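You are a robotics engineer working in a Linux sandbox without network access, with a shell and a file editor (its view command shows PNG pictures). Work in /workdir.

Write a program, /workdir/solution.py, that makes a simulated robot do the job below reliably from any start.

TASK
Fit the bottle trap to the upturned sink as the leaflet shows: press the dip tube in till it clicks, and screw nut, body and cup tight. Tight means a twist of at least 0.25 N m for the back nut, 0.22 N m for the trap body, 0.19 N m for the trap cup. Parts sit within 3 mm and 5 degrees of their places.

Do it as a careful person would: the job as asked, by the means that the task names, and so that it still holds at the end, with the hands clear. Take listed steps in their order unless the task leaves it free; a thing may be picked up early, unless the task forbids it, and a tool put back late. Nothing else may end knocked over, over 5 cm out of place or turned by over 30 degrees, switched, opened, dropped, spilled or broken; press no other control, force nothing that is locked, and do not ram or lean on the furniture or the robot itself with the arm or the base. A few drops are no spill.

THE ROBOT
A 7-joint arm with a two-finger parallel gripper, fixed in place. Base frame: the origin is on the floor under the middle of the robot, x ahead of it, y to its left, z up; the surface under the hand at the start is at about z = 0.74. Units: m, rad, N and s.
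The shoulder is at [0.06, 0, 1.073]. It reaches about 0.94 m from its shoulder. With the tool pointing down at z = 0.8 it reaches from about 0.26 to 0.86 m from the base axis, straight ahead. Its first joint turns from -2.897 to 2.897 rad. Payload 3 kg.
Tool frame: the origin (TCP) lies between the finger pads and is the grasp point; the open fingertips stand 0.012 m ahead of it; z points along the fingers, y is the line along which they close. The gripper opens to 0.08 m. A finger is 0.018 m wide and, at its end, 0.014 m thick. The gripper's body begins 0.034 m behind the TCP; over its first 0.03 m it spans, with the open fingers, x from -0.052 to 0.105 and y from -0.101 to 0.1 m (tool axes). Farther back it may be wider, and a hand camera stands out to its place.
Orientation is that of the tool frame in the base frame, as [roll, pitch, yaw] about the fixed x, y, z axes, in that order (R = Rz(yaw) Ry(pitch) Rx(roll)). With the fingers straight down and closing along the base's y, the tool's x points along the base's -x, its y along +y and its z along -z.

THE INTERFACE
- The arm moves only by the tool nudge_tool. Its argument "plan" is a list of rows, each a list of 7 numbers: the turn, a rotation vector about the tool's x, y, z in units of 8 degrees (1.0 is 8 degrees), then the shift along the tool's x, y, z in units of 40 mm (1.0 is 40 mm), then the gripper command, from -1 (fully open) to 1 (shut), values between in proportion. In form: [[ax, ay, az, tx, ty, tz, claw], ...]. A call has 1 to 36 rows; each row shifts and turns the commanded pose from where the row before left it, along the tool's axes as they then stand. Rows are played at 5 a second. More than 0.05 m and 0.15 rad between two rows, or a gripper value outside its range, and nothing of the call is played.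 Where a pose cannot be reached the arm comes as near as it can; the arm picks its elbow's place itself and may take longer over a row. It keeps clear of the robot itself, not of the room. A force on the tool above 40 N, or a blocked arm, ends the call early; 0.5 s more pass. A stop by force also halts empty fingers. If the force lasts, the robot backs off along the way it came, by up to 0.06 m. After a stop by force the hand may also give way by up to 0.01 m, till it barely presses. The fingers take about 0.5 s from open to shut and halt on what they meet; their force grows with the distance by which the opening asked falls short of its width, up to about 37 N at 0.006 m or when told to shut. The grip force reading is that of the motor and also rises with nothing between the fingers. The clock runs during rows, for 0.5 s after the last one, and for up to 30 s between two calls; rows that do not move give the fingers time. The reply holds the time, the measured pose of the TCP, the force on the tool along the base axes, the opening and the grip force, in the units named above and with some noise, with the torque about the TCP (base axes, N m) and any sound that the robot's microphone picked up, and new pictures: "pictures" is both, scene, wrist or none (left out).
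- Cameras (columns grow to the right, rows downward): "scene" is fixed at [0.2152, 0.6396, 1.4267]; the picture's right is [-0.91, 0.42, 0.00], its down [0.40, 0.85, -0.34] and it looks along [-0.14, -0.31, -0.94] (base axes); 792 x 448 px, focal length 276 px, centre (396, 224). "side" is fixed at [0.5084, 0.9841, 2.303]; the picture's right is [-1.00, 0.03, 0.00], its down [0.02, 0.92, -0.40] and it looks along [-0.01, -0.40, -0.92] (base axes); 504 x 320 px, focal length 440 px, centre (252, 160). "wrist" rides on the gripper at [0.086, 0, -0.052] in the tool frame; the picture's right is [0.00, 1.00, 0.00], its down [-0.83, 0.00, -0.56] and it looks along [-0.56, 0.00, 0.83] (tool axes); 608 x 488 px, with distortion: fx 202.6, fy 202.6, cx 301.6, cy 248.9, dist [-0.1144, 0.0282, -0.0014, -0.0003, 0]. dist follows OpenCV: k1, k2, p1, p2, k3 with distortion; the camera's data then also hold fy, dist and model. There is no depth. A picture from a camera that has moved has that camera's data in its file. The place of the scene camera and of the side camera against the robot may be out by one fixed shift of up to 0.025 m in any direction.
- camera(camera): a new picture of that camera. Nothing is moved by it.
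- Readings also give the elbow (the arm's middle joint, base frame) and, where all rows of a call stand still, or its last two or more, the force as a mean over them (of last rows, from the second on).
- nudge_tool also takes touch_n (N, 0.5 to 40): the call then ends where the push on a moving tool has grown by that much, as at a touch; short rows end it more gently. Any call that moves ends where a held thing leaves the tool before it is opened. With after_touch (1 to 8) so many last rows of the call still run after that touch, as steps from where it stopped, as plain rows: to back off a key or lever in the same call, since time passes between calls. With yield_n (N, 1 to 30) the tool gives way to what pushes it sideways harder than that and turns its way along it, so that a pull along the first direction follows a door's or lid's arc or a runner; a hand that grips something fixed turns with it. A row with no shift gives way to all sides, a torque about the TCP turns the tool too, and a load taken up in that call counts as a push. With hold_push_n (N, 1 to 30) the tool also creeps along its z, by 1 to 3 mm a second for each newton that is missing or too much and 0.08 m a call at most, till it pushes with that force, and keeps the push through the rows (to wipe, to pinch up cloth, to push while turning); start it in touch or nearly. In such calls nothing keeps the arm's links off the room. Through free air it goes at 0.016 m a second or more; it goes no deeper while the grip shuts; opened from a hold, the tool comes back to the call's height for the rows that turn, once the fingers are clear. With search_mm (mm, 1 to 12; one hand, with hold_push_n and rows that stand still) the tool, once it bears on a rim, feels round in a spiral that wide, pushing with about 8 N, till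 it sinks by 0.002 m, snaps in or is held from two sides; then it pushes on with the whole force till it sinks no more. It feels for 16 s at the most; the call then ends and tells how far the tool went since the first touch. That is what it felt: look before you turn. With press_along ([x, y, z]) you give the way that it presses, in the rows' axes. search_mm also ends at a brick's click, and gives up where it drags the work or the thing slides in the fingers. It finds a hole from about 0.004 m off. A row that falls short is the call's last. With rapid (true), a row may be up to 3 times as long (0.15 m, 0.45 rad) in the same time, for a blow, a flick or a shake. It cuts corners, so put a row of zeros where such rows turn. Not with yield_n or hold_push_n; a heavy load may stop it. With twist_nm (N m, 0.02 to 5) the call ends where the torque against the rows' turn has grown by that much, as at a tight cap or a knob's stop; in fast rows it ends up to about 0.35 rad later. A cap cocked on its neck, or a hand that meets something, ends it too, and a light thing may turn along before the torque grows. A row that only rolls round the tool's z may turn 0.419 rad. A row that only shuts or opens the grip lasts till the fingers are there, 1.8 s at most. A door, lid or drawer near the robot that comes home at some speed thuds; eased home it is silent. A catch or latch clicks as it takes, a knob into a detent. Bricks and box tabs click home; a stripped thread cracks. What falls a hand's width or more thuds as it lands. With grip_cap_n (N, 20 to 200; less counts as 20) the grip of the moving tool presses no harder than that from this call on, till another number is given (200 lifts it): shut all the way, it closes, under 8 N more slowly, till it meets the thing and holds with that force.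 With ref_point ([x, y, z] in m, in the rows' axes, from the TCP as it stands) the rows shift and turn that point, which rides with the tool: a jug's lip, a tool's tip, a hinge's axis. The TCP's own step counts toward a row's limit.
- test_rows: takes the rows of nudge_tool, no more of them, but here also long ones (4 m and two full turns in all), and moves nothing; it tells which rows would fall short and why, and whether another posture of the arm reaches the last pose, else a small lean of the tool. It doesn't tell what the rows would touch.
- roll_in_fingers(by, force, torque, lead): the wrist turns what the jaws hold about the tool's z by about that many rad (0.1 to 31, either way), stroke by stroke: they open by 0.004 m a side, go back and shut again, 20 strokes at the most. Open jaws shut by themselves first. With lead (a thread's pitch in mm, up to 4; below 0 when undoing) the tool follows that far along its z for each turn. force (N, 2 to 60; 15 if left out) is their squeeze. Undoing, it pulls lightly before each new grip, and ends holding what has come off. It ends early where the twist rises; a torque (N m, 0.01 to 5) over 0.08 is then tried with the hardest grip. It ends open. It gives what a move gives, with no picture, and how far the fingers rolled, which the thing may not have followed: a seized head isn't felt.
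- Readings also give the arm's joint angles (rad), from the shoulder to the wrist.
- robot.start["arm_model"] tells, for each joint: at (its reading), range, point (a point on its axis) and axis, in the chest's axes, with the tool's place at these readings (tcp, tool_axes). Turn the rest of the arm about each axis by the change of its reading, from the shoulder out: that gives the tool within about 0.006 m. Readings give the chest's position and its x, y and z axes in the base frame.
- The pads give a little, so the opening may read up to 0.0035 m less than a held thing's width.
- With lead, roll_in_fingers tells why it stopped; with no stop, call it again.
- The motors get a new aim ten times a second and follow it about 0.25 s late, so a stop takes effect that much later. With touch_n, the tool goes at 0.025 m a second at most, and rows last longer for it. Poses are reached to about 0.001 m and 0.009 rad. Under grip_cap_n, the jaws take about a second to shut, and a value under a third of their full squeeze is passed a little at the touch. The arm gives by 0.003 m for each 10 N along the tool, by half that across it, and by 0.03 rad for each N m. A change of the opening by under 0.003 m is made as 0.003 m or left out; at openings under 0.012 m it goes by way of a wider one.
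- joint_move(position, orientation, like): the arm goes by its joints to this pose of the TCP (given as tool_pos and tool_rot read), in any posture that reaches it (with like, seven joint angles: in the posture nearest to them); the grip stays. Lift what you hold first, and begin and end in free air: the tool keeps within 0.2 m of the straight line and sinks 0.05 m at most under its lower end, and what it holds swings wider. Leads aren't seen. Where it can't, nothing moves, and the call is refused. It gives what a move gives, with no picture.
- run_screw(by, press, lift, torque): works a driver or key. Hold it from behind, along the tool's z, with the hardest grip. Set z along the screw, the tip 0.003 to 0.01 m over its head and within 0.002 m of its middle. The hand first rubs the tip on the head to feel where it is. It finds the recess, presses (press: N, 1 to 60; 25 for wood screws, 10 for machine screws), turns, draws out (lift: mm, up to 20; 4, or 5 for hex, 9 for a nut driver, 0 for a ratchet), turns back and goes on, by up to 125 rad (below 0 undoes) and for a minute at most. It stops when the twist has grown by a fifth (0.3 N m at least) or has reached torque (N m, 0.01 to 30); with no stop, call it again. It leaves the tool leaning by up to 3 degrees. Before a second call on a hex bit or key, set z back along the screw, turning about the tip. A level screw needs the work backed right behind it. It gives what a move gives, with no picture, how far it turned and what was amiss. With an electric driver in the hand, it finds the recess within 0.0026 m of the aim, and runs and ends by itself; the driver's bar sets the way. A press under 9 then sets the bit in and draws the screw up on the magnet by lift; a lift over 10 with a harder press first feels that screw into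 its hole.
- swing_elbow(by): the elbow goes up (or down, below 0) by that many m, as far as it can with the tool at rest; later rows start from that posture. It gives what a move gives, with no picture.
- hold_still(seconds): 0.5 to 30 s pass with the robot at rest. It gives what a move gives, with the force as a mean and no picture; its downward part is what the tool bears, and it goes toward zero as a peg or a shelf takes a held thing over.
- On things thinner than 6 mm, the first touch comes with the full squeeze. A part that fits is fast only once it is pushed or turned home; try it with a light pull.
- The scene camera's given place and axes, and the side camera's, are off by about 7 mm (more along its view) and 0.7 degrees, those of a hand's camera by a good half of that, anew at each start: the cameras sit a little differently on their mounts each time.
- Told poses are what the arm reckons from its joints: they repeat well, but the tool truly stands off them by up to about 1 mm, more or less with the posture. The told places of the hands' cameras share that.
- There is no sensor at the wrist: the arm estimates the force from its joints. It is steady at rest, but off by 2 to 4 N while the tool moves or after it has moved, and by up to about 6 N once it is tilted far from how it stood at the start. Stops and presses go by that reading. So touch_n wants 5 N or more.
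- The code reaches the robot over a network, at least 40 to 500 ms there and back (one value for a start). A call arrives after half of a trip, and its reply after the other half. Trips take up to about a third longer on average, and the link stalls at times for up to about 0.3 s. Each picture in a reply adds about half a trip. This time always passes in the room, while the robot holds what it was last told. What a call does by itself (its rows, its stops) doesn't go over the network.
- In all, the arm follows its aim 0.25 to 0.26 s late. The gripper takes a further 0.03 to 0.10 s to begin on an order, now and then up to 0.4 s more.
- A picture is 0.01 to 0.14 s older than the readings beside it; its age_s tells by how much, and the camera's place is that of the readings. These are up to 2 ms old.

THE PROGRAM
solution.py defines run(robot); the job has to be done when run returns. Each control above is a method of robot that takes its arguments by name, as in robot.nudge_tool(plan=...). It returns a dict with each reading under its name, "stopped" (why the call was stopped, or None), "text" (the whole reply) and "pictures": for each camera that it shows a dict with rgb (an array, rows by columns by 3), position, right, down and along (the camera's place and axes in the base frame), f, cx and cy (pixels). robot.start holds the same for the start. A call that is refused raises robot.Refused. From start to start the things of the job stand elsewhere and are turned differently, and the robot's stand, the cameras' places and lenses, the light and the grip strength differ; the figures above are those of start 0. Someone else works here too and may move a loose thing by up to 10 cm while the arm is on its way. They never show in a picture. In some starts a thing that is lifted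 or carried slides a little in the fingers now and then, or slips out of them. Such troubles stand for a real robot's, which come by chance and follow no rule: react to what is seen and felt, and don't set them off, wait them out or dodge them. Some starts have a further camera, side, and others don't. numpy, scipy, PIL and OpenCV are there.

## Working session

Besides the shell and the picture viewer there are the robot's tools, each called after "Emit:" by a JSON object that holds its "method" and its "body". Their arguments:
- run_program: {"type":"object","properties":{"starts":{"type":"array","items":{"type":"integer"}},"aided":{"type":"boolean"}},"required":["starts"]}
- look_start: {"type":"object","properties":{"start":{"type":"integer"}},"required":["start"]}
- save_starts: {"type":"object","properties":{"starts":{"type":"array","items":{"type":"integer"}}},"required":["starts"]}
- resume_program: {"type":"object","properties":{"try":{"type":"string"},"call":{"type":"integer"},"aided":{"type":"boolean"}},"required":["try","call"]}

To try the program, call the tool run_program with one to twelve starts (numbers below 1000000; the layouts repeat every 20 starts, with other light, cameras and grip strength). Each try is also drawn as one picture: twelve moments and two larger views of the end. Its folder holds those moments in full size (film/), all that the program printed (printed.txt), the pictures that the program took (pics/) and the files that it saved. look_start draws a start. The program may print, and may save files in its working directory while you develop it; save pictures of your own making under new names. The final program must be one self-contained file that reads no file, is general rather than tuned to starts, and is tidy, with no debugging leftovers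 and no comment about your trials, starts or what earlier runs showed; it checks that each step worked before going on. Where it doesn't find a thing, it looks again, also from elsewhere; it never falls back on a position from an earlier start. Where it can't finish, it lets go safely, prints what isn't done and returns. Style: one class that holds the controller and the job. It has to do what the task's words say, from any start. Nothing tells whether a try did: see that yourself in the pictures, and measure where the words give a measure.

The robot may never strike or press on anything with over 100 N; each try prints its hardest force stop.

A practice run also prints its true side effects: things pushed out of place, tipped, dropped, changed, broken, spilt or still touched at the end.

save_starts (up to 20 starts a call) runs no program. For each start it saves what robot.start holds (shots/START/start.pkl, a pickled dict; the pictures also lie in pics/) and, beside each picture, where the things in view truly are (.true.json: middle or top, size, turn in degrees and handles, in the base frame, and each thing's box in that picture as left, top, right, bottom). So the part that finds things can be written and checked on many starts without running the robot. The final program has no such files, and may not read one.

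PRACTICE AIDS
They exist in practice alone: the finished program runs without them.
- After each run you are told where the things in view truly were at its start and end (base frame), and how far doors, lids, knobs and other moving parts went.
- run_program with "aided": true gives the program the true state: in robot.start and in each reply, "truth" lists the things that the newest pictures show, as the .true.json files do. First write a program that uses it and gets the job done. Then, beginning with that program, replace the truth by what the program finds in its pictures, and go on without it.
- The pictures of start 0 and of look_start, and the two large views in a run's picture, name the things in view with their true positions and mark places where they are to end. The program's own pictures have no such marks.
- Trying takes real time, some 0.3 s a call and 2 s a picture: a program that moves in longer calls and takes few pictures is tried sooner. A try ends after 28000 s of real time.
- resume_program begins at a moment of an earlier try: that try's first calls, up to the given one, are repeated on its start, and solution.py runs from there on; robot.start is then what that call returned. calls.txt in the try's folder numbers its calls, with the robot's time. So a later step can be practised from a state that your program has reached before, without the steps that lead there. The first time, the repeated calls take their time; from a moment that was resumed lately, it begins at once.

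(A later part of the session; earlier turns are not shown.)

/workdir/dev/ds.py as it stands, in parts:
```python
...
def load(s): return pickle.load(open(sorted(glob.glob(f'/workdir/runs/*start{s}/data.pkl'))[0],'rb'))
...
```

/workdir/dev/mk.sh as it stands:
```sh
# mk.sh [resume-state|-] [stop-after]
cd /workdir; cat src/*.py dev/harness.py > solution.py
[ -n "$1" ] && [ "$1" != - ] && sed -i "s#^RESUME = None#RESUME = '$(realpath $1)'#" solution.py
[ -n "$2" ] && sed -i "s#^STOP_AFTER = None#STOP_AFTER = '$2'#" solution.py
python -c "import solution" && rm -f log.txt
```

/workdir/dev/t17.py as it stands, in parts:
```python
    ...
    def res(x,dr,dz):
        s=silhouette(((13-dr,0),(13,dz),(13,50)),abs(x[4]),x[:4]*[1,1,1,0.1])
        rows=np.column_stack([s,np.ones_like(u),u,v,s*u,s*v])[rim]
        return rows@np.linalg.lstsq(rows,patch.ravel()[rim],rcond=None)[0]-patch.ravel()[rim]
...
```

```bash
cd /workdir; cat /tmp/t9_0.out; python -c "
import pickle; R=pickle.load(open('dev/res.pkl','rb')); print(type(R), list(R.keys()) if hasattr(R,'keys') else len(R))"
```

```text
Traceback (most recent call last):
  File "/workdir/dev/t9.py", line 37, in <module>
    st=pickle.load(open(f'/workdir/shots/{s%20}/start.pkl','rb')); f=TrapFitter(SimpleNamespace(start=st)); r=RES[s]
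                                                                                                              ~~~^^^
KeyError: 0
<class 'dict'> [20, 21, 22, 23, 24, 25, 26, 27, 28, 29, 30, 31, 32, 33, 34, 35, 36, 37, 38, 39]
```

```bash
cd /workdir; export OMP_NUM_THREADS=1 OPENBLAS_NUM_THREADS=1
timeout 560 python -u dev/t9.py $(seq 20 2 39) > /tmp/t9_0.out 2>&1 &
timeout 560 python -u dev/t9.py $(seq 21 2 39) > /tmp/t9_1.out 2>&1; wait; rm /tmp/t9_2.out /tmp/t9_3.out; grep -c '== start' /tmp/t9_*.out; grep -E '== start|NONE|NO ROUTE|ERR|UNREACH|cannot|slow|  q |Traceback|Error' /tmp/t9_*.out -h | cut -c1-150
```

```text
/tmp/t9_0.out:10
/tmp/t9_1.out:10
== start 20
   tube: NONE
      q [-0.04  0.57  0.11  2.1  -1.84 -0.02 -1.47]
== start 22
      q [0.35 0.37 0.02 2.39 1.81 0.2  0.91]
== start 24
   tube: NONE
== start 26
   tube: NONE
   cannot lift
      q [ 0.86  0.51  0.21  2.19 -2.01  0.06 -1.25]
== start 28
   tube: NONE
      q [-0.03  0.48  0.12  2.23 -1.96  0.09 -1.14]
      q [ 0.66  0.37  0.39  2.44 -2.41  0.15 -0.84]
== start 30
   flipped tube: NONE
== start 32
   tube: NONE
   flipped tube: NONE
      q [-0.16  0.54  0.24  2.16 -2.    0.04 -1.36]
      q [-0.18  0.52  0.29  2.2  -2.07  0.06 -1.29]
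== start 34
      q [-0.65  0.35 -0.11  2.39  2.24  0.27 -2.12]
   tube: NONE
   flipped tube: NONE
      q [-1.36  0.58  0.26  2.13 -1.94 -0.01 -1.54]
== start 36
      q [ 0.65  0.33  0.37  2.45 -2.58  0.21 -0.6 ]
      q [-0.27  0.56  0.23  2.14 -1.95  0.01 -1.46]
== start 38
      q [-0.51  0.5   0.38  2.26 -2.19  0.08 -1.22]
== start 21
      q [ 0.37  0.34 -0.01  2.44  1.89  0.22  0.83]
== start 23
== start 25
== start 27
      q [ 0.46  0.38  0.09  2.33 -2.1   0.22 -0.78]
== start 29
   tube: NONE
      q [-0.02  0.54  0.24  2.17 -2.    0.04 -1.34]
== start 31
      q [-0.02  0.52  0.27  2.19 -2.05  0.06 -1.29]
== start 33
== start 35
== start 37
   tube: NONE
      q [-0.3   0.47  0.4   2.3  -2.26  0.1  -1.12]
== start 39
      q [-0.2   0.54  0.25  2.17 -2.01  0.04 -1.35]
```

```bash
cd /workdir; awk '/== start 2[068]/,/== start 2[248]|== start 30/' /tmp/t9_0.out | head -70 | cut -c1-140; echo; grep -h -E 'put|relocate' /tmp/t9_*.out | cut -c1-130 | head -70
```

```text
== start 20
   seal: cost 1.0 slant 10 h 11 op 24 tooltilt 10 ytilt -0 r 0.63 skew 0 back 25 1.2s
   washer: cost 0.6 slant 0 h 8 op 72 tooltilt 0 ytilt 0 r 0.69 skew 0 back 0 0.6s
   nut: cost 2.6 slant 30 h 21 op 67 tooltilt 12 ytilt 7 r 0.81 skew 0 back 0 0.1s
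   gasket: cost 1.1 slant 0 h 16 op 56 tooltilt 0 ytilt 0 r 0.59 skew 0 back 0 2.5s
   relocate body: cost 0.2 slant 58 h 101 op 62 tooltilt 31 ytilt 0 r 0.75 skew 0 back 3 0.1s
     put body at r 0.65 tilt 0 tooltilt 58 drop 0 0.2s
   body: cost 0.1 slant 0 h 98 op 62 tooltilt 0 ytilt 0 r 0.66 skew 0 back 0 0.5s
   tube: NONE
   flipped tube: cost 0.6 slant -63 h 90 op 42 tooltilt 16 ytilt 4 r 0.88 skew 0 back 3
   tube: cost 0.6 slant -63 h 90 op 42 tooltilt 16 ytilt 4 r 0.88 skew 0 back 3 0.1s
     put tube at r 0.68 tilt 90 tooltilt 27 drop 0 0.2s
   tube: cost 1.2 slant -63 h 91 op 42 tooltilt 27 ytilt -0 r 0.64 skew 0 back 5 0.7s
      q [-0.04  0.57  0.11  2.1  -1.84 -0.02 -1.47]
   cup: cost 0.0 slant 0 h 37 op 71 tooltilt 0 ytilt 0 r 0.81 skew 0 back 0 0.0s
== start 22
== start 26
   seal: cost 0.3 slant 0 h 10 op 24 tooltilt 0 ytilt 0 r 0.69 skew 0 back 25 0.4s
   washer: cost 0.6 slant 0 h 8 op 72 tooltilt 0 ytilt 0 r 0.75 skew 0 back 0 0.5s
   nut: cost 0.9 slant -10 h 20 op 67 tooltilt 10 ytilt 0 r 0.81 skew 0 back 0 0.5s
   gasket: cost 0.8 slant 0 h 16 op 56 tooltilt 0 ytilt 0 r 0.72 skew 0 back 0 0.8s
   relocate body: cost 0.1 slant 58 h 99 op 62 tooltilt 31 ytilt 0 r 0.64 skew 0 back 0 0.1s
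     put body at r 0.67 tilt 0 tooltilt 58 drop 0 0.2s
   body: cost 0.1 slant 0 h 98 op 62 tooltilt 0 ytilt 0 r 0.68 skew 0 back 0 0.6s
   tube: NONE
   flipped tube: cost 3.7 slant -63 h 92 op 42 tooltilt 27 ytilt 4 r 0.89 skew 0 back 8
   tube: cost 3.7 slant -63 h 92 op 42 tooltilt 27 ytilt 4 r 0.89 skew 0 back 8 1.3s
   cannot lift
     put tube at r 0.62 tilt 90 tooltilt 27 drop 0 0.2s
   tube: cost 1.3 slant -63 h 91 op 42 tooltilt 27 ytilt -0 r 0.58 skew 0 back 5 2.1s
      q [ 0.86  0.51  0.21  2.19 -2.01  0.06 -1.25]
   cup: cost 0.0 slant 0 h 37 op 71 tooltilt 0 ytilt 0 r 0.78 skew 0 back 0 0.0s
== start 28

   relocate body: cost 0.2 slant 58 h 101 op 62 tooltilt 31 ytilt 0 r 0.75 skew 0 back 3 0.1s
     put body at r 0.65 tilt 0 tooltilt 58 drop 0 0.2s
     put tube at r 0.68 tilt 90 tooltilt 27 drop 0 0.2s
   relocate body: cost 1.2 slant 120 h 10 op 71 tooltilt 13 ytilt 0 r 0.63 skew 0 back 0 1.9s
     put body at r 0.61 tilt 90 tooltilt 35 drop 0 0.1s
   relocate body: cost 0.6 slant -64 h 99 op 62 tooltilt 26 ytilt -0 r 0.60 skew 0 back 0 2.4s
     put body at r 0.61 tilt 0 tooltilt 64 drop 0 0.2s
     put tube at r 0.59 tilt 90 tooltilt 27 drop 0 0.2s
   relocate body: cost 0.2 slant -58 h 99 op 62 tooltilt 31 ytilt 0 r 0.49 skew 0 back 0 0.1s
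     put body at r 0.50 tilt 0 tooltilt 58 drop 0 0.2s
     put tube at r 0.56 tilt 90 tooltilt 27 drop 0 0.2s
   relocate body: cost 0.1 slant 58 h 99 op 62 tooltilt 31 ytilt 0 r 0.64 skew 0 back 0 0.1s
     put body at r 0.67 tilt 0 tooltilt 58 drop 0 0.2s
     put tube at r 0.62 tilt 90 tooltilt 27 drop 0 0.2s
   relocate body: cost 0.1 slant 58 h 99 op 62 tooltilt 21 ytilt 0 r 0.73 skew 0 back 0 0.1s
     put body at r 0.53 tilt 0 tooltilt 58 drop 0 0.0s
     put tube at r 0.53 tilt 90 tooltilt 27 drop 0 0.2s
   relocate body: cost 4.0 slant -64 h 99 op 62 tooltilt 27 ytilt -0 r 0.53 skew 0 back 0 3.1s
     put body at r 0.64 tilt 0 tooltilt 64 drop 0 0.2s
     put tube at r 0.64 tilt 90 tooltilt 27 drop 0 0.2s
   relocate body: cost 0.2 slant -58 h 101 op 62 tooltilt 31 ytilt -0 r 0.70 skew 0 back 3 0.1s
     put body at r 0.66 tilt 0 tooltilt 58 drop 0 0.3s
   relocate tube: cost 3.9 slant -90 h 23 op 35 tooltilt 16 ytilt 16 r 0.89 skew 0 back 8 10.1s
     put tube at r 0.66 tilt 90 tooltilt 0 drop 0 0.1s
     put tube at r 0.65 tilt 90 tooltilt 27 drop 0 0.2s
   relocate body: cost 0.8 slant 110 h 10 op 71 tooltilt 9 ytilt -0 r 0.64 skew 0 back 0 1.6s
     put body at r 0.60 tilt 90 tooltilt 20 drop 0 0.1s
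   relocate body: cost 1.2 slant 58 h 99 op 62 tooltilt 34 ytilt 12 r 0.55 skew 0 back 0 3.6s
     put body at r 0.56 tilt 0 tooltilt 58 drop 0 0.1s
   relocate tube: cost 4.7 slant 90 h 49 op 35 tooltilt 8 ytilt 8 r 0.82 skew 0 back 8 21.4s
     put tube at r 0.65 tilt 90 tooltilt 0 drop 0 0.1s
     put tube at r 0.62 tilt 90 tooltilt 27 drop 0 0.1s
   relocate body: cost 0.9 slant 110 h 9 op 71 tooltilt 10 ytilt -0 r 0.73 skew 0 back 3 1.7s
     put body at r 0.55 tilt 90 tooltilt 20 drop 0 0.1s
   relocate body: cost 1.0 slant -58 h 99 op 62 tooltilt 32 ytilt -0 r 0.49 skew 0 back 0 3.2s
     put body at r 0.55 tilt 0 tooltilt 58 drop 0 0.3s
     put tube at r 0.66 tilt 90 tooltilt 27 drop 0 0.1s
   relocate body: cost 3.1 slant -58 h 99 op 62 tooltilt 31 ytilt -0 r 0.51 skew 0 back 0 6.5s
     put body at r 0.62 tilt 0 tooltilt 58 drop 0 0.2s
     put tube at r 0.62 tilt 90 tooltilt 17 drop 0 0.1s
   relocate body: cost 0.1 slant 58 h 99 op 62 tooltilt 22 ytilt -0 r 0.85 skew 0 back 0 0.1s
     put body at r 0.67 tilt 0 tooltilt 58 drop 0 0.3s
     put tube at r 0.57 tilt 90 tooltilt 17 drop 0 0.1s
   relocate body: cost 0.3 slant 58 h 101 op 62 tooltilt 22 ytilt -0 r 0.90 skew 0 back 3 0.2s
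     put body at r 0.72 tilt 0 tooltilt 58 drop 0 0.1s
     put tube at r 0.66 tilt 90 tooltilt 27 drop 0 0.1s
   relocate body: cost 0.6 slant -58 h 99 op 62 tooltilt 32 ytilt 4 r 0.71 skew 0 back 0 0.2s
     put body at r 0.65 tilt 0 tooltilt 58 drop 0 0.2s
     put tube at r 0.66 tilt 90 tooltilt 17 drop 0 0.2s
   relocate body: cost 3.6 slant -58 h 99 op 62 tooltilt 32 ytilt -0 r 0.57 skew 0 back 0 2.4s
     put body at r 0.59 tilt 0 tooltilt 58 drop 0 0.2s
     put tube at r 0.63 tilt 90 tooltilt 27 drop 0 0.3s
   relocate body: cost 0.2 slant 58 h 99 op 62 tooltilt 19 ytilt 0 r 0.53 skew 0 back 0 0.1s
     put body at r 0.58 tilt 0 tooltilt 58 drop 0 0.0s
     put tube at r 0.66 tilt 90 tooltilt 17 drop 0 0.1s
   relocate body: cost 2.2 slant -64 h 101 op 62 tooltilt 32 ytilt -20 r 0.64 skew 0 back 5 0.7s
     put body at r 0.58 tilt 0 tooltilt 64 drop 0 0.2s
     put tube at r 0.65 tilt 90 tooltilt 27 drop 0 0.2s
   relocate body: cost 3.6 slant -64 h 100 op 62 tooltilt 28 ytilt 12 r 0.69 skew 0 back 3 10.6s
     put body at r 0.71 tilt 0 tooltilt 64 drop 0 0.2s
     put tube at r 0.63 tilt 90 tooltilt 27 drop 0 0.2s
   relocate body: cost 3.3 slant -58 h 101 op 62 tooltilt 31 ytilt -0 r 0.61 skew 0 back 3 7.0s
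     put body at r 0.61 tilt 0 tooltilt 58 drop 0 0.5s
     put tube at r 0.71 tilt 90 tooltilt 22 drop 0 0.2s
   relocate body: cost 0.3 slant -58 h 101 op 62 tooltilt 31 ytilt 4 r 0.59 skew 0 back 3 0.2s
     put body at r 0.57 tilt 0 tooltilt 58 drop 0 0.2s
     put tube at r 0.61 tilt 90 tooltilt 17 drop 0 0.1s
   relocate body: cost 1.0 slant -58 h 101 op 62 tooltilt 27 ytilt 16 r 0.68 skew 0 back 3 0.3s
     put body at r 0.68 tilt 0 tooltilt 58 drop 0 0.2s
     put tube at r 0.66 tilt 90 tooltilt 27 drop 0 0.1s
```

```bash
cd /workdir; cat dev/harness.py; sh dev/mk.sh
```

```text
# ---------------------------------------------------------------- development harness
import pickle, time, traceback, os, sys
np.set_printoptions(precision=1, suppress=True, linewidth=220)
RESUME = None
STOP_AFTER = None
NAMES={'sink':'upturned steel sink','seal':'rubber seal','washer':'plastic washer','nut':'back nut','gasket':'stepped gasket','body':'trap body','tube':'dip tube','cup':'trap cup','leaflet':'leaflet'}
LOG = open('log.txt', 'w', buffering=1)
class Done(BaseException): pass
class Spy(TrapFitter):
    ncall = 0; depth = 0; truth = {}; nimg = 0; last_views = (); npic = 0
    def log(self, *a): print(f'[{self.ncall} {self.reading["clock"]:.0f}s]', '  ' * self.depth, *a, file=LOG)
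    def call(self, control, aim, **k):
        try:
            return super().call(control, aim, **k)
        except self.robot.Refused as e:
            self.log('REFUSED', control, e); raise
        finally:
            self.ncall += 1; r = self.reading
            if r.get('truth') and k.get('pictures'): self.truth = {t['name']: t for t in r['truth']}
            opts = {a: b for a, b in k.items() if a not in ('plan', 'position', 'orientation', 'like')}
            extra = [l for l in r['text'].split('\n') if l.split(':')[0] not in ('clock','tool_pos','tool_rot','wrist_force','ft_torque','opening','grip_force','joint angles','elbow','chest position','chest axes','mean force','stops so far',"joints allow a turn about the tool's z of")]
            self.log('.', control[:5], len(k.get('plan', '')), opts or '', 'p', np.array(r['tool_pos']) * 1000, 'e', (self.tool - self.aim)[:3, 3] * 1000, 'F', np.array(r['wrist_force']), 'tz %.2f' % r['ft_torque'][2], 'op %.1f' % (r['opening'] * 1000), 'q', ' '.join('%.2f' % x for x in r['joint angles']), (lambda g: 'ARMROOM %.0f' % (g * 1000) if g < 0.012 else '')(self.arm_room(self.joints[None])), ' | '.join(extra)[:260] if not k.get('pictures') else (r['stopped'] or ''), r.get('heard') or '')
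    def develop(self, picture):
        v = super().develop(picture); v.rgb = picture['rgb']; self.npic += 1; v.n = self.npic; self.last_views = (list(self.last_views) + [v])[-3:]
        pickle.dump(dict(call=self.ncall, pic={k: x for k, x in picture.items() if k != 'rgb'}, reading={k: x for k, x in self.reading.items() if k != 'pictures'},
                         state={k: x for k, x in vars(self).items() if k in ('things', 'load', 'held', 'mount', 'told_mount', 'stacked', 'done')}), open(f'm{v.n:03d}.pkl', 'wb'))
        cv2.imwrite(f'v{v.n:03d}.jpg', v.rgb[::-1, ::-1, ::-1], [cv2.IMWRITE_JPEG_QUALITY, 85])
        return v
    def err(self, name):
        t = self.truth.get(NAMES[name])
        if name not in self.things: return 'unknown'
        s = f'{name} at {self.centre(name) * 1000} tilt {tilt_of(self.things[name]) / DEG:.1f}'
        return s + (f' err {(self.centre(name) - t["centre"]) * 1000} true tilt {t.get("tilt")}' if t else '')
    def draw(self, tag, name, views, shape=None):
        ims = []
        if name not in self.things: return
        for v in views:
            T = self.things[name]; c = np.round(self.project(v, self.centre(name))); half, scale = 110, 2
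            im = cv2.getRectSubPix(v.rgb[:, :, ::-1].copy(), (2 * half + 1, 2 * half + 1), (float(c[0]), float(c[1])))
            im = (255 * (cv2.resize(im, None, fx=scale, fy=scale, interpolation=cv2.INTER_CUBIC) / 255.) ** 0.75).astype('uint8')
            for n, sh, col in ((name, shape or name, (0, 255, 0)), ('sink', 'sink', (255, 0, 255))):
                p, t, o, _ = self.contour(v, sh, self.things[n], self.others(n, 'leaflet', *BOARDS))
                for q in (self.project(v, p) - c + half + 0.5) * scale - 0.5: cv2.circle(im, (int(q[0] * 16), int(q[1] * 16)), 12, col, -1, cv2.LINE_AA, 4)
            im = im[::-1, ::-1].copy(); cv2.putText(im, f'{self.ncall} {tag} {name} v{v.n}', (4, 16), 0, 0.55, (0, 255, 255), 1); ims.append(im)
        for im in ims:
            self.nimg += 1; cv2.imwrite(f'o{self.nimg:03d}_{tag}_{name}.jpg', im, [cv2.IMWRITE_JPEG_QUALITY, 90])
    def save(self, tag):
        keep = {k: v for k, v in vars(self).items() if k not in ('robot', 'shapes', 'reading', 'last_views') and not callable(v)}
        pickle.dump(keep, open(f's_{tag}_{self.ncall}.pkl', 'wb'))
def brief(x):
    if isinstance(x, np.ndarray): return str(x[:3, 3] * 1000) if x.shape == (4, 4) else str(x * 1000) if x.shape == (3,) else 'arr'
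    if isinstance(x, SimpleNamespace): return f'plan(cost {x.cost:.1f} slant {np.arccos(np.clip(-x.grasp[2,2],-1,1))/DEG:.0f} h {x.grasp[2,3]*1000:.0f} op {x.opening*1000:.0f} skew {x.skew/DEG:.0f})' if hasattr(x, 'cost') else 'view'
    if isinstance(x, (list, tuple)): return '[' + ','.join(brief(y) for y in x[:4]) + ']'
    return f'{x:.3f}' if isinstance(x, float) else str(x)
def spy(method, after=None, quiet=False):
    inner = getattr(TrapFitter, method)
    def outer(self, *a, **k):
        if method == 'install': self.save(a[0])
        if not quiet: self.log('>', method, *map(brief, a))
        self.depth += 1; t0 = time.time(); r = None
        try:
            r = inner(self, *a, **k); return r
        except Exception as e:
            r = 'RAISED ' + repr(e)
            if not isinstance(e, (RuntimeError, self.robot.Refused)) and type(e) is not LookupError: self.log(traceback.format_exc())
            raise
        finally:
            self.depth -= 1
            try: note = after(self, *a) if after else ''
            except Exception as e: note = repr(e)
            self.log('<', method, *(map(brief, a[:1]) if quiet else ()), '=', brief(r), note or '', '(%.0fs)' % (time.time() - t0))
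            if method == 'install' and a[0] == STOP_AFTER: raise Done
    setattr(Spy, method, outer)
def a_survey(f):
    return '\n   '.join([''] + [f.err(n) for n in ('sink',) + PARTS] + [f'mount {(f.mount - f.told_mount)[:3, 3] * 1000}'])
def a_loose(f, name, *a): f.draw('loose', name, f.last_views[-2:]); return f.err(name)
def a_stack(f, name): f.draw('stack', name, f.last_views[-2:]); return f.err(name) + ' ' + f.err('sink')
def a_load(f, view, *a):
    n = f.held; f.draw('load', n, [view], f'held {n}' if f'held {n}' in f.shapes else n)
    return f'{f.err(n)} load {f.load[:3, 3] * 1000} axis {f.load[:3, 2] * 100}'
for m in ('install', 'fetch', 'look_closely', 'locate_sink', 'pick', 'put_down', 'hover', 'set_on', 'comb', 'press', 'screw', 'regrip', 'tighten', 'let_go', 'measure_chamfer', 'resists_pull', 'inspect', 'stand_over', 'drag'):
    if hasattr(TrapFitter, m): spy(m)
spy('survey', a_survey); spy('locate', a_loose); spy('seen_on_stack', a_stack); spy('check_load', a_load, True)
spy('track_stack', lambda f, v: f.err('sink') + ' axis %s' % (f.axis() * 1000), True)
for m in ('plan_grasp', 'lower', 'chamfer', 'match', 'plan_rest'): spy(m, None, True)
def restore(robot, path):
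    f = Spy.__new__(Spy); vars(f).update(pickle.load(open(path, 'rb'))); f.robot, f.reading, f.shapes = robot, robot.start, build_shapes()
    f.depth = 0; f.aim = f.tool; vars(f).setdefault('tried', [])
    return f
def run(robot):
    t0 = time.time()
    if RESUME:
        f = restore(robot, RESUME); f.survey = lambda: None; inner = f.install
        f.install = lambda name: None if name in f.done else inner(name)
    else:
        f = Spy(robot)
    try: f.run()
    except Done: pass
    print('calls', f.ncall, 'pics', f.npic, 'clock', f.reading['clock'], 'real %.0f' % (time.time() - t0))
```

Emit:
{"method": "run_program", "body": {"starts": [32,33,34,35,36,37,38,39], "aided": true}}

```text
start 32: the program ran to its end; ended at 861 s after 431 calls; force stops 8, the hardest at 429 N; side effects: none; picture: runs/047_start32/film.png
truly, at the start (base frame, m): upturned steel sink middle [0.491, 0.37, 0.807], turned -50.0 degrees; rubber seal middle [0.326, 0.587, 0.762], turned -47.0 degrees; plastic washer middle [0.251, 0.668, 0.762], turned -47.0 degrees; stepped gasket middle [0.251, 0.565, 0.757], turned -8.0 degrees; back nut middle [0.394, 0.684, 0.759], turned 178.0 degrees; trap body middle [0.666, 0.174, 0.777], turned 34.0 degrees; dip tube middle [0.858, 0.29, 0.752], turned -114.0 degrees; trap cup middle [0.774, 0.094, 0.778], turned -13.0 degrees; parts board middle [0.277, 0.617, 0.75], turned -47.0 degrees; leaflet middle [0.729, 0.573, 0.873], turned -46.0 degrees
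truly, at the end (base frame, m): upturned steel sink middle [0.646, 0.177, 0.834], turned 91.0 degrees; rubber seal middle [0.644, 0.175, 0.857], turned 12.0 degrees; back nut middle [0.643, 0.173, 0.87], turned 99.0 degrees; trap body middle [0.649, 0.176, 0.936], turned 40.0 degrees; dip tube middle [0.636, 0.165, 0.962], turned -85.0 degrees; trap cup middle [0.782, 0.088, 0.778], turned -9.0 degrees; parts board middle [0.716, 0.153, 0.761], turned -41.0 degrees
seal: fitted
washer: fitted
nut: fitted
gasket: fitted
body: fitted
tube: the tube is not seen in the hand
tube: the force on the tool passed its limit at 45 N (the readings are from after the stop); the commanded pose is now the measured one
tube: the force on the tool passed its limit at 57 N (the readings are from after the stop); the commanded pose is now the measured one
tube: the force on the tool passed its limit at 188 N (the readings are from after the stop); the commanded pose is now the measured one
tube: the force on the tool passed its limit at 158 N (the readings are from after the stop); the commanded pose is now the measured one
tube: the force on the tool passed its limit at 429 N (the readings are from after the stop); the commanded pose is now the measured one
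tube: the force on the tool passed its limit at 257 N (the readings are from after the stop); the commanded pose is now the measured one
tube: the force on the tool passed its limit at 334 N (the readings are from after the stop); the commanded pose is now the measured one
tube: the force on the tool passed its limit at 164 N (the readings are from after the stop); the commanded pose is now the measured one
Stopped: the tube could not be fitted. Not done: tube, cup.
calls 431 pics 88 clock 860.9 real 1062

start 33: the program ran to its end; ended at 883 s after 298 calls; force stops 0; side effects: none; picture: runs/047_start33/film.png
truly, at the start (base frame, m): upturned steel sink middle [0.441, 0.226, 0.807], turned -72.0 degrees; rubber seal middle [0.265, 0.466, 0.762], turned -38.0 degrees; plastic washer middle [0.179, 0.534, 0.762], turned -38.0 degrees; stepped gasket middle [0.155, 0.464, 0.757], turned 29.0 degrees; back nut middle [0.346, 0.503, 0.759], turned 29.0 degrees; trap body middle [0.7, 0.087, 0.777], turned -141.0 degrees; dip tube middle [0.61, 0.051, 0.765], turned -96.0 degrees; trap cup middle [0.855, 0.025, 0.778], turned -68.0 degrees; parts board middle [0.213, 0.488, 0.75], turned -38.0 degrees; leaflet middle [0.675, 0.516, 0.873], turned -40.0 degrees
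truly, at the end (base frame, m): upturned steel sink middle [0.441, 0.226, 0.807], turned -72.0 degrees; rubber seal middle [0.441, 0.227, 0.83], turned 121.0 degrees; plastic washer middle [0.441, 0.226, 0.835], turned -143.0 degrees; stepped gasket middle [0.169, 0.461, 0.757], turned 26.0 degrees; back nut middle [0.441, 0.226, 0.844], turned -166.0 degrees; trap body middle [0.7, 0.087, 0.777], turned -141.0 degrees; dip tube middle [0.61, 0.051, 0.765], turned -96.0 degrees; trap cup middle [0.855, 0.025, 0.778], turned -68.0 degrees
seal: the fingers met something beside the seal
seal: fitted
washer: the fingers met something beside the washer
washer: fitted
nut: fitted
gasket: the gasket is not to be found
gasket: the gasket is not to be found
gasket: the gasket is not to be found
Stopped: the gasket could not be fitted. Not done: gasket, body, tube, cup.
calls 298 pics 103 clock 882.7 real 974

start 34: the program ran to its end; ended at 1071 s after 456 calls; force stops 1, the hardest at 40 N; side effects: none; picture: runs/047_start34/film.png
truly, at the start (base frame, m): upturned steel sink middle [0.46, -0.121, 0.807], turned -85.0 degrees; rubber seal middle [0.497, 0.153, 0.762], turned -88.0 degrees; plastic washer middle [0.493, 0.263, 0.762], turned -88.0 degrees; stepped gasket middle [0.416, 0.218, 0.757], turned -123.0 degrees; back nut middle [0.621, 0.18, 0.759], turned 76.0 degrees; trap body middle [0.504, -0.321, 0.774], turned -152.0 degrees; dip tube middle [0.63, -0.519, 0.752], turned 5.0 degrees; trap cup middle [0.571, -0.444, 0.778], turned 83.0 degrees; parts board middle [0.48, 0.207, 0.75], turned -88.0 degrees
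truly, at the end (base frame, m): upturned steel sink middle [0.461, -0.121, 0.807], turned -84.0 degrees; rubber seal middle [0.461, -0.121, 0.83], turned 172.0 degrees; back nut middle [0.461, -0.121, 0.844], turned -161.0 degrees; trap body middle [0.449, -0.127, 0.909], turned -155.0 degrees; dip tube middle [0.461, -0.121, 0.936], turned -117.0 degrees; trap cup middle [0.461, -0.121, 0.97], turned -78.0 degrees
seal: fitted
washer: fitted
nut: fitted
gasket: stopped in row 5: the force on the tool passed its limit at 40 N (the readings are from after the stop); the commanded pose is now the measured one
gasket: fitted
body: fitted
tube: fitted
cup: fitted
calls 456 pics 93 clock 1071.2 real 1348

start 35: the program ran to its end; ended at 939 s after 433 calls; force stops 1, the hardest at 40 N; side effects: none; picture: runs/047_start35/film.png
truly, at the start (base frame, m): upturned steel sink middle [0.467, -0.064, 0.807], turned -86.0 degrees; rubber seal middle [0.462, 0.198, 0.762], turned -91.0 degrees; plastic washer middle [0.464, 0.308, 0.762], turned -91.0 degrees; stepped gasket middle [0.564, 0.241, 0.757], turned 30.0 degrees; back nut middle [0.508, 0.392, 0.756], turned -24.0 degrees; trap body middle [0.544, -0.331, 0.777], turned -162.0 degrees; dip tube middle [0.525, -0.492, 0.764], turned 78.0 degrees; trap cup middle [0.449, -0.364, 0.778], turned -120.0 degrees; parts board middle [0.482, -0.367, 0.761], turned -92.0 degrees
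truly, at the end (base frame, m): upturned steel sink middle [0.468, -0.064, 0.807], turned -84.0 degrees; rubber seal middle [0.469, -0.064, 0.83], turned 171.0 degrees; plastic washer middle [0.469, -0.064, 0.835], turned -89.0 degrees; back nut middle [0.468, -0.064, 0.844], turned 35.0 degrees; trap body middle [0.458, -0.073, 0.909], turned -140.0 degrees; trap cup middle [0.468, -0.064, 0.969], turned 101.0 degrees
seal: fitted
washer: fitted
nut: fitted
gasket: stopped in row 3: the force on the tool passed its limit at 40 N (the readings are from after the stop); the commanded pose is now the measured one
gasket: fitted
body: fitted
tube: fitted
cup: fitted
calls 433 pics 89 clock 938.6 real 1164

start 36: the program ran to its end; ended at 884 s after 422 calls; force stops 0; side effects: none; picture: runs/047_start36/film.png
truly, at the start (base frame, m): upturned steel sink middle [0.507, 0.326, 0.807], turned -49.0 degrees; rubber seal middle [0.358, 0.528, 0.762], turned -48.0 degrees; plastic washer middle [0.285, 0.611, 0.762], turned -48.0 degrees; stepped gasket middle [0.247, 0.542, 0.757], turned -98.0 degrees; back nut middle [0.459, 0.546, 0.759], turned -61.0 degrees; trap body middle [0.661, 0.193, 0.773], turned -72.0 degrees; dip tube middle [0.667, 0.082, 0.765], turned -81.0 degrees; trap cup middle [0.835, 0.161, 0.778], turned -31.0 degrees; parts board middle [0.759, 0.1, 0.761], turned -41.0 degrees
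truly, at the end (base frame, m): upturned steel sink middle [0.506, 0.327, 0.807], turned -47.0 degrees; rubber seal middle [0.506, 0.326, 0.83], turned -131.0 degrees; back nut middle [0.506, 0.327, 0.844], turned 75.0 degrees; trap body middle [0.504, 0.313, 0.909], turned -100.0 degrees; trap cup middle [0.506, 0.327, 0.969], turned 172.0 degrees
seal: fitted
washer: fitted
nut: fitted
gasket: fitted
body: fitted
tube: fitted
cup: fitted
calls 422 pics 85 clock 883.7 real 1099

start 37: the program ran to its end; ended at 914 s after 406 calls; force stops 0; side effects: none; picture: runs/047_start37/film.png
truly, at the start (base frame, m): upturned steel sink middle [0.381, 0.417, 0.807], turned -47.0 degrees; rubber seal middle [0.183, 0.589, 0.762], turned -42.0 degrees; plastic washer middle [0.101, 0.662, 0.762], turned -42.0 degrees; stepped gasket middle [0.121, 0.738, 0.757], turned 2.0 degrees; back nut middle [0.281, 0.641, 0.759], turned 124.0 degrees; trap body middle [0.518, 0.182, 0.774], turned 156.0 degrees; dip tube middle [0.616, 0.282, 0.765], turned -72.0 degrees; trap cup middle [0.709, 0.235, 0.778], turned 162.0 degrees; parts board middle [0.132, 0.614, 0.75], turned -42.0 degrees
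truly, at the end (base frame, m): upturned steel sink middle [0.382, 0.419, 0.807], turned -44.0 degrees; rubber seal middle [0.383, 0.42, 0.83], turned -130.0 degrees; plastic washer middle [0.382, 0.418, 0.835], turned -18.0 degrees; stepped gasket middle [0.383, 0.42, 0.873], turned 32.0 degrees; back nut middle [0.382, 0.419, 0.844], turned -85.0 degrees; trap body middle [0.386, 0.406, 0.909], turned -72.0 degrees; dip tube middle [0.382, 0.419, 0.936], turned -20.0 degrees; trap cup middle [0.382, 0.419, 0.97], turned 43.0 degrees
seal: fitted
washer: fitted
nut: fitted
gasket: fitted
body: fitted
tube: fitted
cup: fitted
calls 406 pics 80 clock 914.1 real 1096

start 38: the program ran to its end; ended at 757 s after 303 calls; force stops 0; side effects: none; picture: runs/047_start38/film.png
truly, at the start (base frame, m): upturned steel sink middle [0.367, 0.391, 0.807], turned -38.0 degrees; rubber seal middle [0.197, 0.584, 0.762], turned -45.0 degrees; plastic washer middle [0.119, 0.662, 0.762], turned -45.0 degrees; stepped gasket middle [0.052, 0.608, 0.757], turned 111.0 degrees; back nut middle [0.129, 0.535, 0.759], turned -166.0 degrees; trap body middle [0.467, 0.129, 0.776], turned -178.0 degrees; dip tube middle [0.646, 0.264, 0.765], turned 22.0 degrees; trap cup middle [0.618, 0.169, 0.778], turned -9.0 degrees; parts board middle [0.148, 0.612, 0.75], turned -45.0 degrees
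truly, at the end (base frame, m): upturned steel sink middle [0.367, 0.391, 0.807], turned -36.0 degrees; rubber seal middle [0.367, 0.391, 0.83], turned -126.0 degrees; plastic washer middle [0.367, 0.391, 0.835], turned -25.0 degrees; stepped gasket middle [0.369, 0.394, 0.848], turned 153.0 degrees; back nut middle [0.367, 0.391, 0.844], turned -26.0 degrees; trap body middle [0.467, 0.129, 0.776], turned -178.0 degrees; dip tube middle [0.646, 0.264, 0.765], turned 22.0 degrees; trap cup middle [0.618, 0.169, 0.778], turned -9.0 degrees; leaflet middle [0.573, 0.609, 0.873], turned -40.0 degrees; parts board middle [0.148, 0.612, 0.75], turned -45.0 degrees; parts board middle [0.61, 0.129, 0.761], turned -37.0 degrees
seal: fitted
washer: fitted
nut: fitted
gasket: stopped in row 3: the held thing left the tool; the commanded pose is now the measured one
gasket: the gasket cannot be reached where it lies
gasket: the gasket is not where it was
gasket: the gasket is not where it was
gasket: the gasket is not where it was
gasket: the gasket cannot be reached where it lies
gasket: the gasket is not where it was
gasket: the gasket is not where it was
gasket: the gasket is not where it was
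Stopped: the gasket could not be fitted. Not done: gasket, body, tube, cup.
calls 303 pics 89 clock 756.8 real 683

start 39: the program ran to its end; ended at 912 s after 421 calls; force stops 7, the hardest at 154 N; side effects: none; picture: runs/047_start39/film.png
truly, at the start (base frame, m): upturned steel sink middle [0.48, 0.354, 0.807], turned -42.0 degrees; rubber seal middle [0.285, 0.509, 0.762], turned -53.0 degrees; plastic washer middle [0.22, 0.597, 0.762], turned -53.0 degrees; stepped gasket middle [0.331, 0.634, 0.757], turned 119.0 degrees; back nut middle [0.249, 0.418, 0.759], turned 170.0 degrees; trap body middle [0.614, 0.239, 0.77], turned 56.0 degrees; dip tube middle [0.676, 0.182, 0.764], turned -171.0 degrees; trap cup middle [0.834, 0.074, 0.778], turned 0.0 degrees; parts board middle [0.241, 0.544, 0.75], turned -53.0 degrees; leaflet middle [0.699, 0.518, 0.873], turned -47.0 degrees
truly, at the end (base frame, m): upturned steel sink middle [0.617, 0.212, 0.831], turned 133.0 degrees; rubber seal middle [0.613, 0.214, 0.854], turned 37.0 degrees; plastic washer middle [0.612, 0.215, 0.858], turned 141.0 degrees; back nut middle [0.61, 0.215, 0.867], turned 71.0 degrees; trap body middle [0.605, 0.231, 0.932], turned 61.0 degrees; dip tube middle [0.593, 0.221, 0.958], turned -152.0 degrees; trap cup middle [0.834, 0.071, 0.778], turned 0.0 degrees; parts board middle [0.698, 0.103, 0.761], turned -49.0 degrees; leaflet middle [0.699, 0.518, 0.873], turned -47.0 degrees
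seal: fitted
washer: fitted
nut: fitted
gasket: fitted
body: fitted
tube: the tube is not seen in the hand
tube: the held thing left the tool; the commanded pose is now the measured one
tube: the force on the tool passed its limit at 55 N (the readings are from after the stop); the commanded pose is now the measured one
tube: the force on the tool passed its limit at 70 N (the readings are from after the stop); the commanded pose is now the measured one
tube: the force on the tool passed its limit at 124 N (the readings are from after the stop); the commanded pose is now the measured one
tube: the force on the tool passed its limit at 121 N (the readings are from after the stop); the commanded pose is now the measured one
tube: the force on the tool passed its limit at 154 N (the readings are from after the stop); the commanded pose is now the measured one
tube: the force on the tool passed its limit at 116 N (the readings are from after the stop); the commanded pose is now the measured one
tube: the force on the tool passed its limit at 133 N (the readings are from after the stop); the commanded pose is now the measured one
Stopped: the tube could not be fitted. Not done: tube, cup.
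calls 421 pics 83 clock 912.4 real 1161
```

```bash
cd /workdir; awk '/> install tube/{p=1} p' runs/047_start32/log.txt | cut -c1-260 | head -90
```

```text
[285 594s]  > install tube
[285 594s]    > fetch tube
[285 594s]      > locate tube
[285 594s]        > look_closely tube [859.  291.4 749.6]
[286 600s]          . joint 0  p [829.1 304.  904.8] e [-0.3  0.1  0.6] F [-1.8  0.  -1.7] tz 0.11 op 63.2 q 0.46 1.03 -0.09 0.96 -0.17 0.95 0.88   
[287 601s]          . joint 0  p [829.4 303.8 874.5] e [ 0.  -0.1  0.3] F [-1.4 -0.1 -0.8] tz 0.10 op 63.2 q 0.46 1.07 -0.09 0.95 -0.17 0.91 0.89   
[288 602s]          . nudge 1 {'pictures': 'wrist'} p [829.4 303.8 874.6] e [ 0.  -0.1  0.4] F [-1.2  0.  -0.5] tz 0.10 op 63.2 q 0.46 1.07 -0.09 0.95 -0.17 0.91 0.89   
[289 603s]          . nudge 2  p [829.5 303.4 904.3] e [ 0.1 -0.4  0.1] F [-1.5  0.6 -2.5] tz 0.05 op 63.2 q 0.46 1.03 -0.09 0.96 -0.17 0.95 0.88   
[290 606s]          . joint 0  p [841.6 264.3 904.6] e [-0.1  0.   0.4] F [ 0.2  2.7 -0.4] tz -0.11 op 63.2 q 0.25 1.00 0.08 1.01 0.17 0.91 -0.83   
[291 607s]          . joint 0  p [841.3 264.2 874.6] e [-0.4 -0.1  0.4] F [-0.7  0.9 -0.4] tz -0.12 op 63.2 q 0.27 1.05 0.05 1.00 0.21 0.88 -0.86   
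[292 607s]          . nudge 1 {'pictures': 'wrist'} p [841.1 264.4 874.5] e [-0.6  0.1  0.3] F [-0.4  1.  -0.5] tz -0.11 op 63.2 q 0.27 1.05 0.05 1.01 0.21 0.88 -0.86   
[292 607s]          < match tube = [0.809,[812.7 310.  751.9]]  (1s)
[292 607s]        < look_closely = [0.804,[812.6 310.  751.9]]  (11s)
[292 607s]      < locate = None tube at [857.3 289.9 752.6] tilt 90.0 err [-0.7 -0.1  0.6] true tilt 90 (11s)
[292 607s]      < plan_grasp tube = None  (0s)
[292 607s]      < plan_grasp tube = None  (0s)
[292 607s]      < plan_grasp tube = plan(cost 4.1 slant 90 h 23 op 35 skew 0)  (10s)
[292 607s]      > pick tube plan(cost 4.1 slant 90 h 23 op 35 skew 0)
[293 619s]        . nudge 1  p [841.2 264.4 874.5] e [-0.5  0.1  0.3] F [-0.3  1.  -0.6] tz -0.11 op 35.3 q 0.27 1.05 0.05 1.01 0.21 0.88 -0.86   
[294 622s]        . joint 0  p [829.4 289.7 825.5] e [0.8 0.3 0.1] F [-1.8 -0.2  0.3] tz -0.05 op 35.3 q 0.31 1.14 0.03 0.95 0.23 0.87 0.61   
[295 623s]        . joint 0  p [829.  289.  795.8] e [ 0.4 -0.4  0.4] F [-0.9  1.1 -1. ] tz 0.05 op 35.3 q 0.31 1.21 0.03 0.90 0.23 0.85 0.60   
[296 624s]        . nudge 1 {'pictures': 'wrist'} p [828.7 289.1 795.4] e [ 0.1 -0.3 -0. ] F [-0.9  0.8 -0.6] tz 0.02 op 35.3 q 0.31 1.21 0.03 0.90 0.23 0.85 0.60   
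[297 627s]        . nudge 11 {'touch_n': 8} p [831.5 297.8 764. ] e [-0.2  0.4 -0.7] F [-0.4  1.8 -0.3] tz -0.07 op 35.3 q 0.32 1.34 0.03 0.74 0.22 0.88 0.62   
[298 628s]        . nudge 5 {'touch_n': 8} p [832.2 298.7 761. ] e [0.1 0.2 0.2] F [-0.4  1.6 -1. ] tz -0.13 op 35.3 q 0.32 1.36 0.03 0.71 0.22 0.89 0.62   
[299 629s]        . nudge 1  p [832.1 298.7 760.9] e [-0.   0.2  0.1] F [-0.4  1.4 -1. ] tz -0.12 op 24.1 q 0.32 1.36 0.03 0.71 0.22 0.89 0.62   
[300 631s]        . nudge 6  p [832.3 297.9 801.6] e [ 0.2 -0.5  0.7] F [-0.1  1.2 -1.4] tz 0.04 op 24.1 q 0.32 1.24 0.03 0.83 0.22 0.90 0.62   
[301 632s]        . nudge 1 {'pictures': 'wrist'} p [832.3 298.1 801.2] e [ 0.2 -0.3  0.3] F [ 0.   1.4 -1.6] tz 0.01 op 24.1 q 0.32 1.24 0.03 0.83 0.22 0.90 0.62   
[301 632s]        < check_load view = None tube at [857.3 289.4 792.9] tilt 90.1 err [-0.7 -0.6  0.9] true tilt 90 load [22.7 -0.1  8.5] axis [-100.     0.1    0. ] (0s)
[301 632s]      < pick = None  (17s)
[301 632s]      > put_down
[301 632s]        < plan_rest = [[669.9 150.9 773. ],0]  (0s)
[302 633s]        . nudge 2  p [832.1 298.2 831. ] e [-0.2  0.1 -0.2] F [-1.   1.2 -1.3] tz -0.09 op 24.1 q 0.32 1.18 0.03 0.87 0.22 0.92 0.63   
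[303 639s]        . joint 0  p [670.  151.  831.4] e [0.1 0.1 0.2] F [ 0.3  0.6 -1.8] tz 0.07 op 24.1 q 0.06 0.59 0.19 1.91 -0.17 0.66 -3.01   
[304 640s]        . joint 0  p [670.  151.3 803.7] e [0.1 0.4 0.7] F [-1.1  0.3 -1. ] tz 0.03 op 24.1 q 0.07 0.64 0.18 1.90 -0.19 0.61 -3.00   
[305 641s]        . nudge 1 {'pictures': 'wrist'} p [669.9 151.1 803.6] e [0.  0.2 0.6] F [-1.   0.2 -0.9] tz 0.03 op 24.1 q 0.07 0.64 0.18 1.90 -0.19 0.61 -3.00   
[305 641s]        < check_load view = None tube at [644.1 145.4 795.1] tilt 90.0 err [ 0.1 -0.6  1.1] true tilt 90 load [22.6 -0.   8.5] axis [-100.     0.1    0. ] (0s)
[306 642s]        . nudge 1  p [669.7 151.1 797.6] e [-0.3  0.2 -0.4] F [-1.1  1.2 -1.1] tz 0.06 op 24.1 q 0.07 0.66 0.18 1.90 -0.19 0.61 -2.99   
[307 644s]        . nudge 7 {'touch_n': 7} p [669.9 151.  778.3] e [-0.1  0.1  0.3] F [-0.6  1.5 -1. ] tz -0.08 op 24.1 q 0.07 0.70 0.17 1.88 -0.20 0.58 -2.99   
[308 646s]        . nudge 10 {'touch_n': 6} p [670.2 151.1 774.2] e [ 0.2  0.2 -0. ] F [-0.6  1.4 -0.5] tz 0.02 op 24.1 q 0.07 0.71 0.17 1.88 -0.21 0.57 -2.98  stopped in row 8: the force on the tool changed by as much as was asked; the commanded pose now lies
[309 647s]        . nudge 1  p [670.  151.3 775.1] e [ 0.   0.4 -0.1] F [-0.6  1.4 -1.1] tz 0.05 op 24.1 q 0.07 0.70 0.17 1.88 -0.21 0.57 -2.98   
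[310 648s]        . nudge 1  p [670.1 151.3 775.1] e [ 0.1  0.4 -0.1] F [-0.5  1.3 -1.1] tz 0.05 op 37.2 q 0.07 0.70 0.17 1.88 -0.21 0.57 -2.98   
[311 649s]        . nudge 5  p [669.6 150.9 811.3] e [-0.4  0.   0.1] F [-0.3  2.9 -1.6] tz -0.01 op 37.2 q 0.05 0.63 0.20 1.90 -0.20 0.63 -2.99   
[311 649s]      < put_down = None  (18s)
[311 649s]      > locate tube
[311 649s]        > look_closely tube [644.2 145.6 766.6]
[312 653s]          . joint 0  p [639.3 140.5 895.3] e [-0.2 -0.2  0.2] F [ 0.4  1.2 -1.9] tz -0.07 op 37.2 q 0.24 0.35 -0.01 2.11 0.12 0.61 -0.78   
[313 654s]          . nudge 1 {'pictures': 'wrist'} p [639.3 140.5 895.1] e [-0.2 -0.2  0. ] F [ 0.5  1.1 -1.7] tz -0.07 op 37.2 q 0.24 0.35 -0.01 2.11 0.11 0.61 -0.79   
[314 657s]          . joint 0  p [638.6 149.6 895.3] e [-0.   0.1  0.2] F [-1.2 -0.3 -1.3] tz 0.03 op 37.2 q 0.35 0.36 -0.09 2.10 -0.07 0.61 0.80   
[315 657s]          . nudge 1 {'pictures': 'wrist'} p [638.6 149.5 895.2] e [-0.   0.   0.1] F [-1.1 -0.4 -1.2] tz 0.03 op 37.2 q 0.35 0.36 -0.09 2.10 -0.07 0.61 0.80   
[315 657s]          < match tube = [0.606,[596.4 137.8 763.6]]  (1s)
[315 657s]        < look_closely = [0.600,[596.5 137.9 763.1]]  (7s)
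[315 657s]      < locate = None tube at [644.4 148.3 764.6] tilt 90.0 err [0.4 0.3 0.6] true tilt 90 (7s)
[315 657s]      < plan_grasp tube = plan(cost 1.2 slant 63 h 91 op 42 skew 0)  (0s)
[315 657s]      < plan_grasp tube = plan(cost 1.3 slant 68 h 90 op 42 skew 0)  (0s)
[315 657s]      > pick tube plan(cost 1.2 slant 63 h 91 op 42 skew 0)
[316 660s]        . nudge 1  p [638.6 149.5 895.2] e [-0.   0.   0.1] F [-1.4 -0.4 -1.1] tz 0.02 op 42.0 q 0.35 0.36 -0.09 2.10 -0.07 0.61 0.80   
[317 664s]        . joint 0  p [587.3 135.7 831.9] e [ 0.1 -0.1 -0.1] F [-1.2  0.1 -1.4] tz -0.08 op 42.0 q 0.03 0.45 0.04 2.22 -1.78 -0.05 -1.50   
[318 664s]        . joint 0  p [587.2 136.2 801.8] e [ 0.   0.4 -0.2] F [-1.1 -0.5 -0.4] tz -0.02 op 42.0 q -0.13 0.54 0.22 2.16 -1.98 0.03 -1.35   
[319 665s]        . nudge 1 {'pictures': 'wrist'} p [587.  136.2 802. ] e [-0.2  0.4 -0. ] F [-1.4 -0.2 -0.3] tz -0.04 op 42.0 q -0.13 0.54 0.21 2.16 -1.98 0.03 -1.35   
[320 668s]        . nudge 11 {'touch_n': 8} p [600.8 139.2 773.6] e [-0.4  0.3  0.1] F [-0.5  0.  -1. ] tz -0.09 op 42.0 q -0.14 0.64 0.24 2.08 -2.04 0.07 -1.31   
[321 670s]        . nudge 4 {'touch_n': 8} p [603.2 139.5 769.7] e [ 0.3  0.3 -0.3] F [-0.4  0.  -1.1] tz -0.13 op 42.0 q -0.14 0.65 0.24 2.07 -2.04 0.07 -1.31   
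[322 670s]        . nudge 1  p [603.3 139.6 769.9] e [ 0.4  0.4 -0.1] F [-0.3  0.4 -1.1] tz -0.13 op 23.1 q -0.14 0.65 0.24 2.07 -2.04 0.07 -1.31   
[323 672s]        . nudge 6  p [603.  139.4 809.8] e [-0.   0.1 -0.1] F [-0.3  0.7 -3.1] tz -0.06 op 23.1 q -0.06 0.54 0.14 2.15 -1.81 -0.00 -1.50   
[324 673s]        . nudge 1 {'pictures': 'wrist'} p [603.  139.2 809.7] e [-0.  -0.1 -0.2] F [-0.5  0.7 -3.5] tz -0.06 op 23.1 q -0.06 0.54 0.14 2.15 -1.81 -0.00 -1.50   
[324 673s]        < check_load view = None tube at [643.3 147.9 804.2] tilt 89.9 err [-0.7 -0.1  0.2] true tilt 90 load [77.9 -0.1 45.8] axis [-89.1   0.2 -45.4] (0s)
[324 673s]      < pick = None  (14s)
[324 673s]      > measure_chamfer
[325 677s]        . joint 0  p [401.4 139.7 887.3] e [-0.4 -0.  -0.1] F [-0.2  1.3 -2. ] tz -0.12 op 23.1 q 0.42 -0.18 -0.04 2.89 -0.02 0.32 -3.07   
[326 678s]        . nudge 1 {'pictures': 'wrist'} p [401.7 139.8 887.3] e [-0.1  0.1 -0.1] F [-0.3  1.4 -2. ] tz -0.12 op 23.1 q 0.42 -0.18 -0.04 2.89 -0.02 0.32 -3.07   
[326 678s]        < check_load view = None tube at [436.2 151.7 867.5] tilt 69.1 err [-0.8 -0.3  0.5] true tilt 69 load [77.8 -0.3 45.8] axis [-89.1   0.5 -45.4] (0s)
[326 678s]        < chamfer view = 1.072  (0s)
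[326 678s]      < measure_chamfer = 1.072  (8s)
[326 678s]    < fetch = None  (85s)
[326 678s]    > set_on tube
[326 678s]      > hover tube
[327 681s]        . nudge 6  p [ 401.6  139.4 1067.8] e [-0.1 -0.4  0.5] F [-0.5  1.  -2.7] tz 0.05 op 23.1 q 0.42 -0.62 -0.03 2.70 -0.02 0.96 -3.06   
[328 684s]        . joint 0  p [ 495.6  368.  1076.9] e [-0.5  0.4 -0.2] F [ 1.8  1.6 -1.3] tz 0.10 op 23.1 q 0.35 0.38 0.05 1.70 0.87 1.74 -2.26   
[329 684s]        . nudge 1 {'pictures': 'wrist'} p [ 495.6  367.7 1077.1] e [-0.5  0.1 -0. ] F [ 1.7  1.6 -0.8] tz 0.10 op 23.1 q 0.35 0.38 0.05 1.70 0.87 1.74 -2.26   
[329 684s]        < check_load view = None tube at [ 491.2  370.7 1036. ] tilt 0.3 err [ 0.2 -0.3  1. ] true tilt 1 load [77.8 -0.3 45.8] axis [-89.1   0.5 -45.4] (0s)
[329 684s]        < track_stack [view] = True sink at [491.5 370.7 807. ] tilt 0.0 err [ 0.5 -0.3 -0. ] true tilt 0 axis [491.5 370.7 740. ] (0s)
[330 686s]        . nudge 3  p [ 495.8  367.8 1056.3] e [-0.3  0.3  0.2] F [1.1 2.5 0.1] tz 0.25 op 23.1 q 0.35 0.40 0.06 1.72 0.86 1.71 -2.29   
[331 687s]        . nudge 1 {'pictures': 'wrist'} p [ 495.9  367.8 1056.4] e [-0.2  0.3  0.3] F [1.1 2.5 0.1] tz 0.25 op 23.1 q 0.35 0.40 0.06 1.72 0.86 1.71 -2.29   
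[331 687s]        < check_load view = None tube at [ 491.5  370.8 1015.2] tilt 0.3 err [ 0.5 -0.2  0.2] true tilt 1 load [77.9 -0.3 45.8] axis [-89.1   0.5 -45.4] (0s)
[331 687s]        < track_stack [view] = True sink at [491.5 370.7 807. ] tilt 0.0 err [ 0.5 -0.3 -0. ] true tilt 0 axis [491.5 370.7 740. ] (0s)
[331 687s]      < hover = arr  (14s)
[332 688s]      . nudge 2  p [ 495.6  367.6 1050.3] e [-0.5  0.1  0.1] F [1.  2.6 0.4] tz 0.16 op 23.1 q 0.35 0.41 0.06 1.72 0.86 1.71 -2.30   
[333 696s]        . nudge 36 {'touch_n': 6} p [ 495.7  367.7 1014.9] e [-0.4  0.2  0.2] F [1.3 1.2 1.7] tz 0.10 op 23.1 q 0.35 0.45 0.06 1.74 0.86 1.66 -2.34   
[334 704s]        . nudge 36 {'touch_n': 6} p [495.9 368.  979.3] e [-0.3  0.5  0.2] F [1.5 2.5 1.8] tz 0.17 op 23.1 q 0.39 0.50 0.03 1.75 0.86 1.62 -2.40   
[334 704s]      < lower 149.000 = 149.062  (18s)
[335 704s]      . nudge 1  p [495.8 367.9 980.1] e [-0.4  0.4  0.3] F [1.4 2.7 1.2] tz 0.21 op 23.1 q 0.39 0.50 0.03 1.75 0.86 1.62 -2.40   
```

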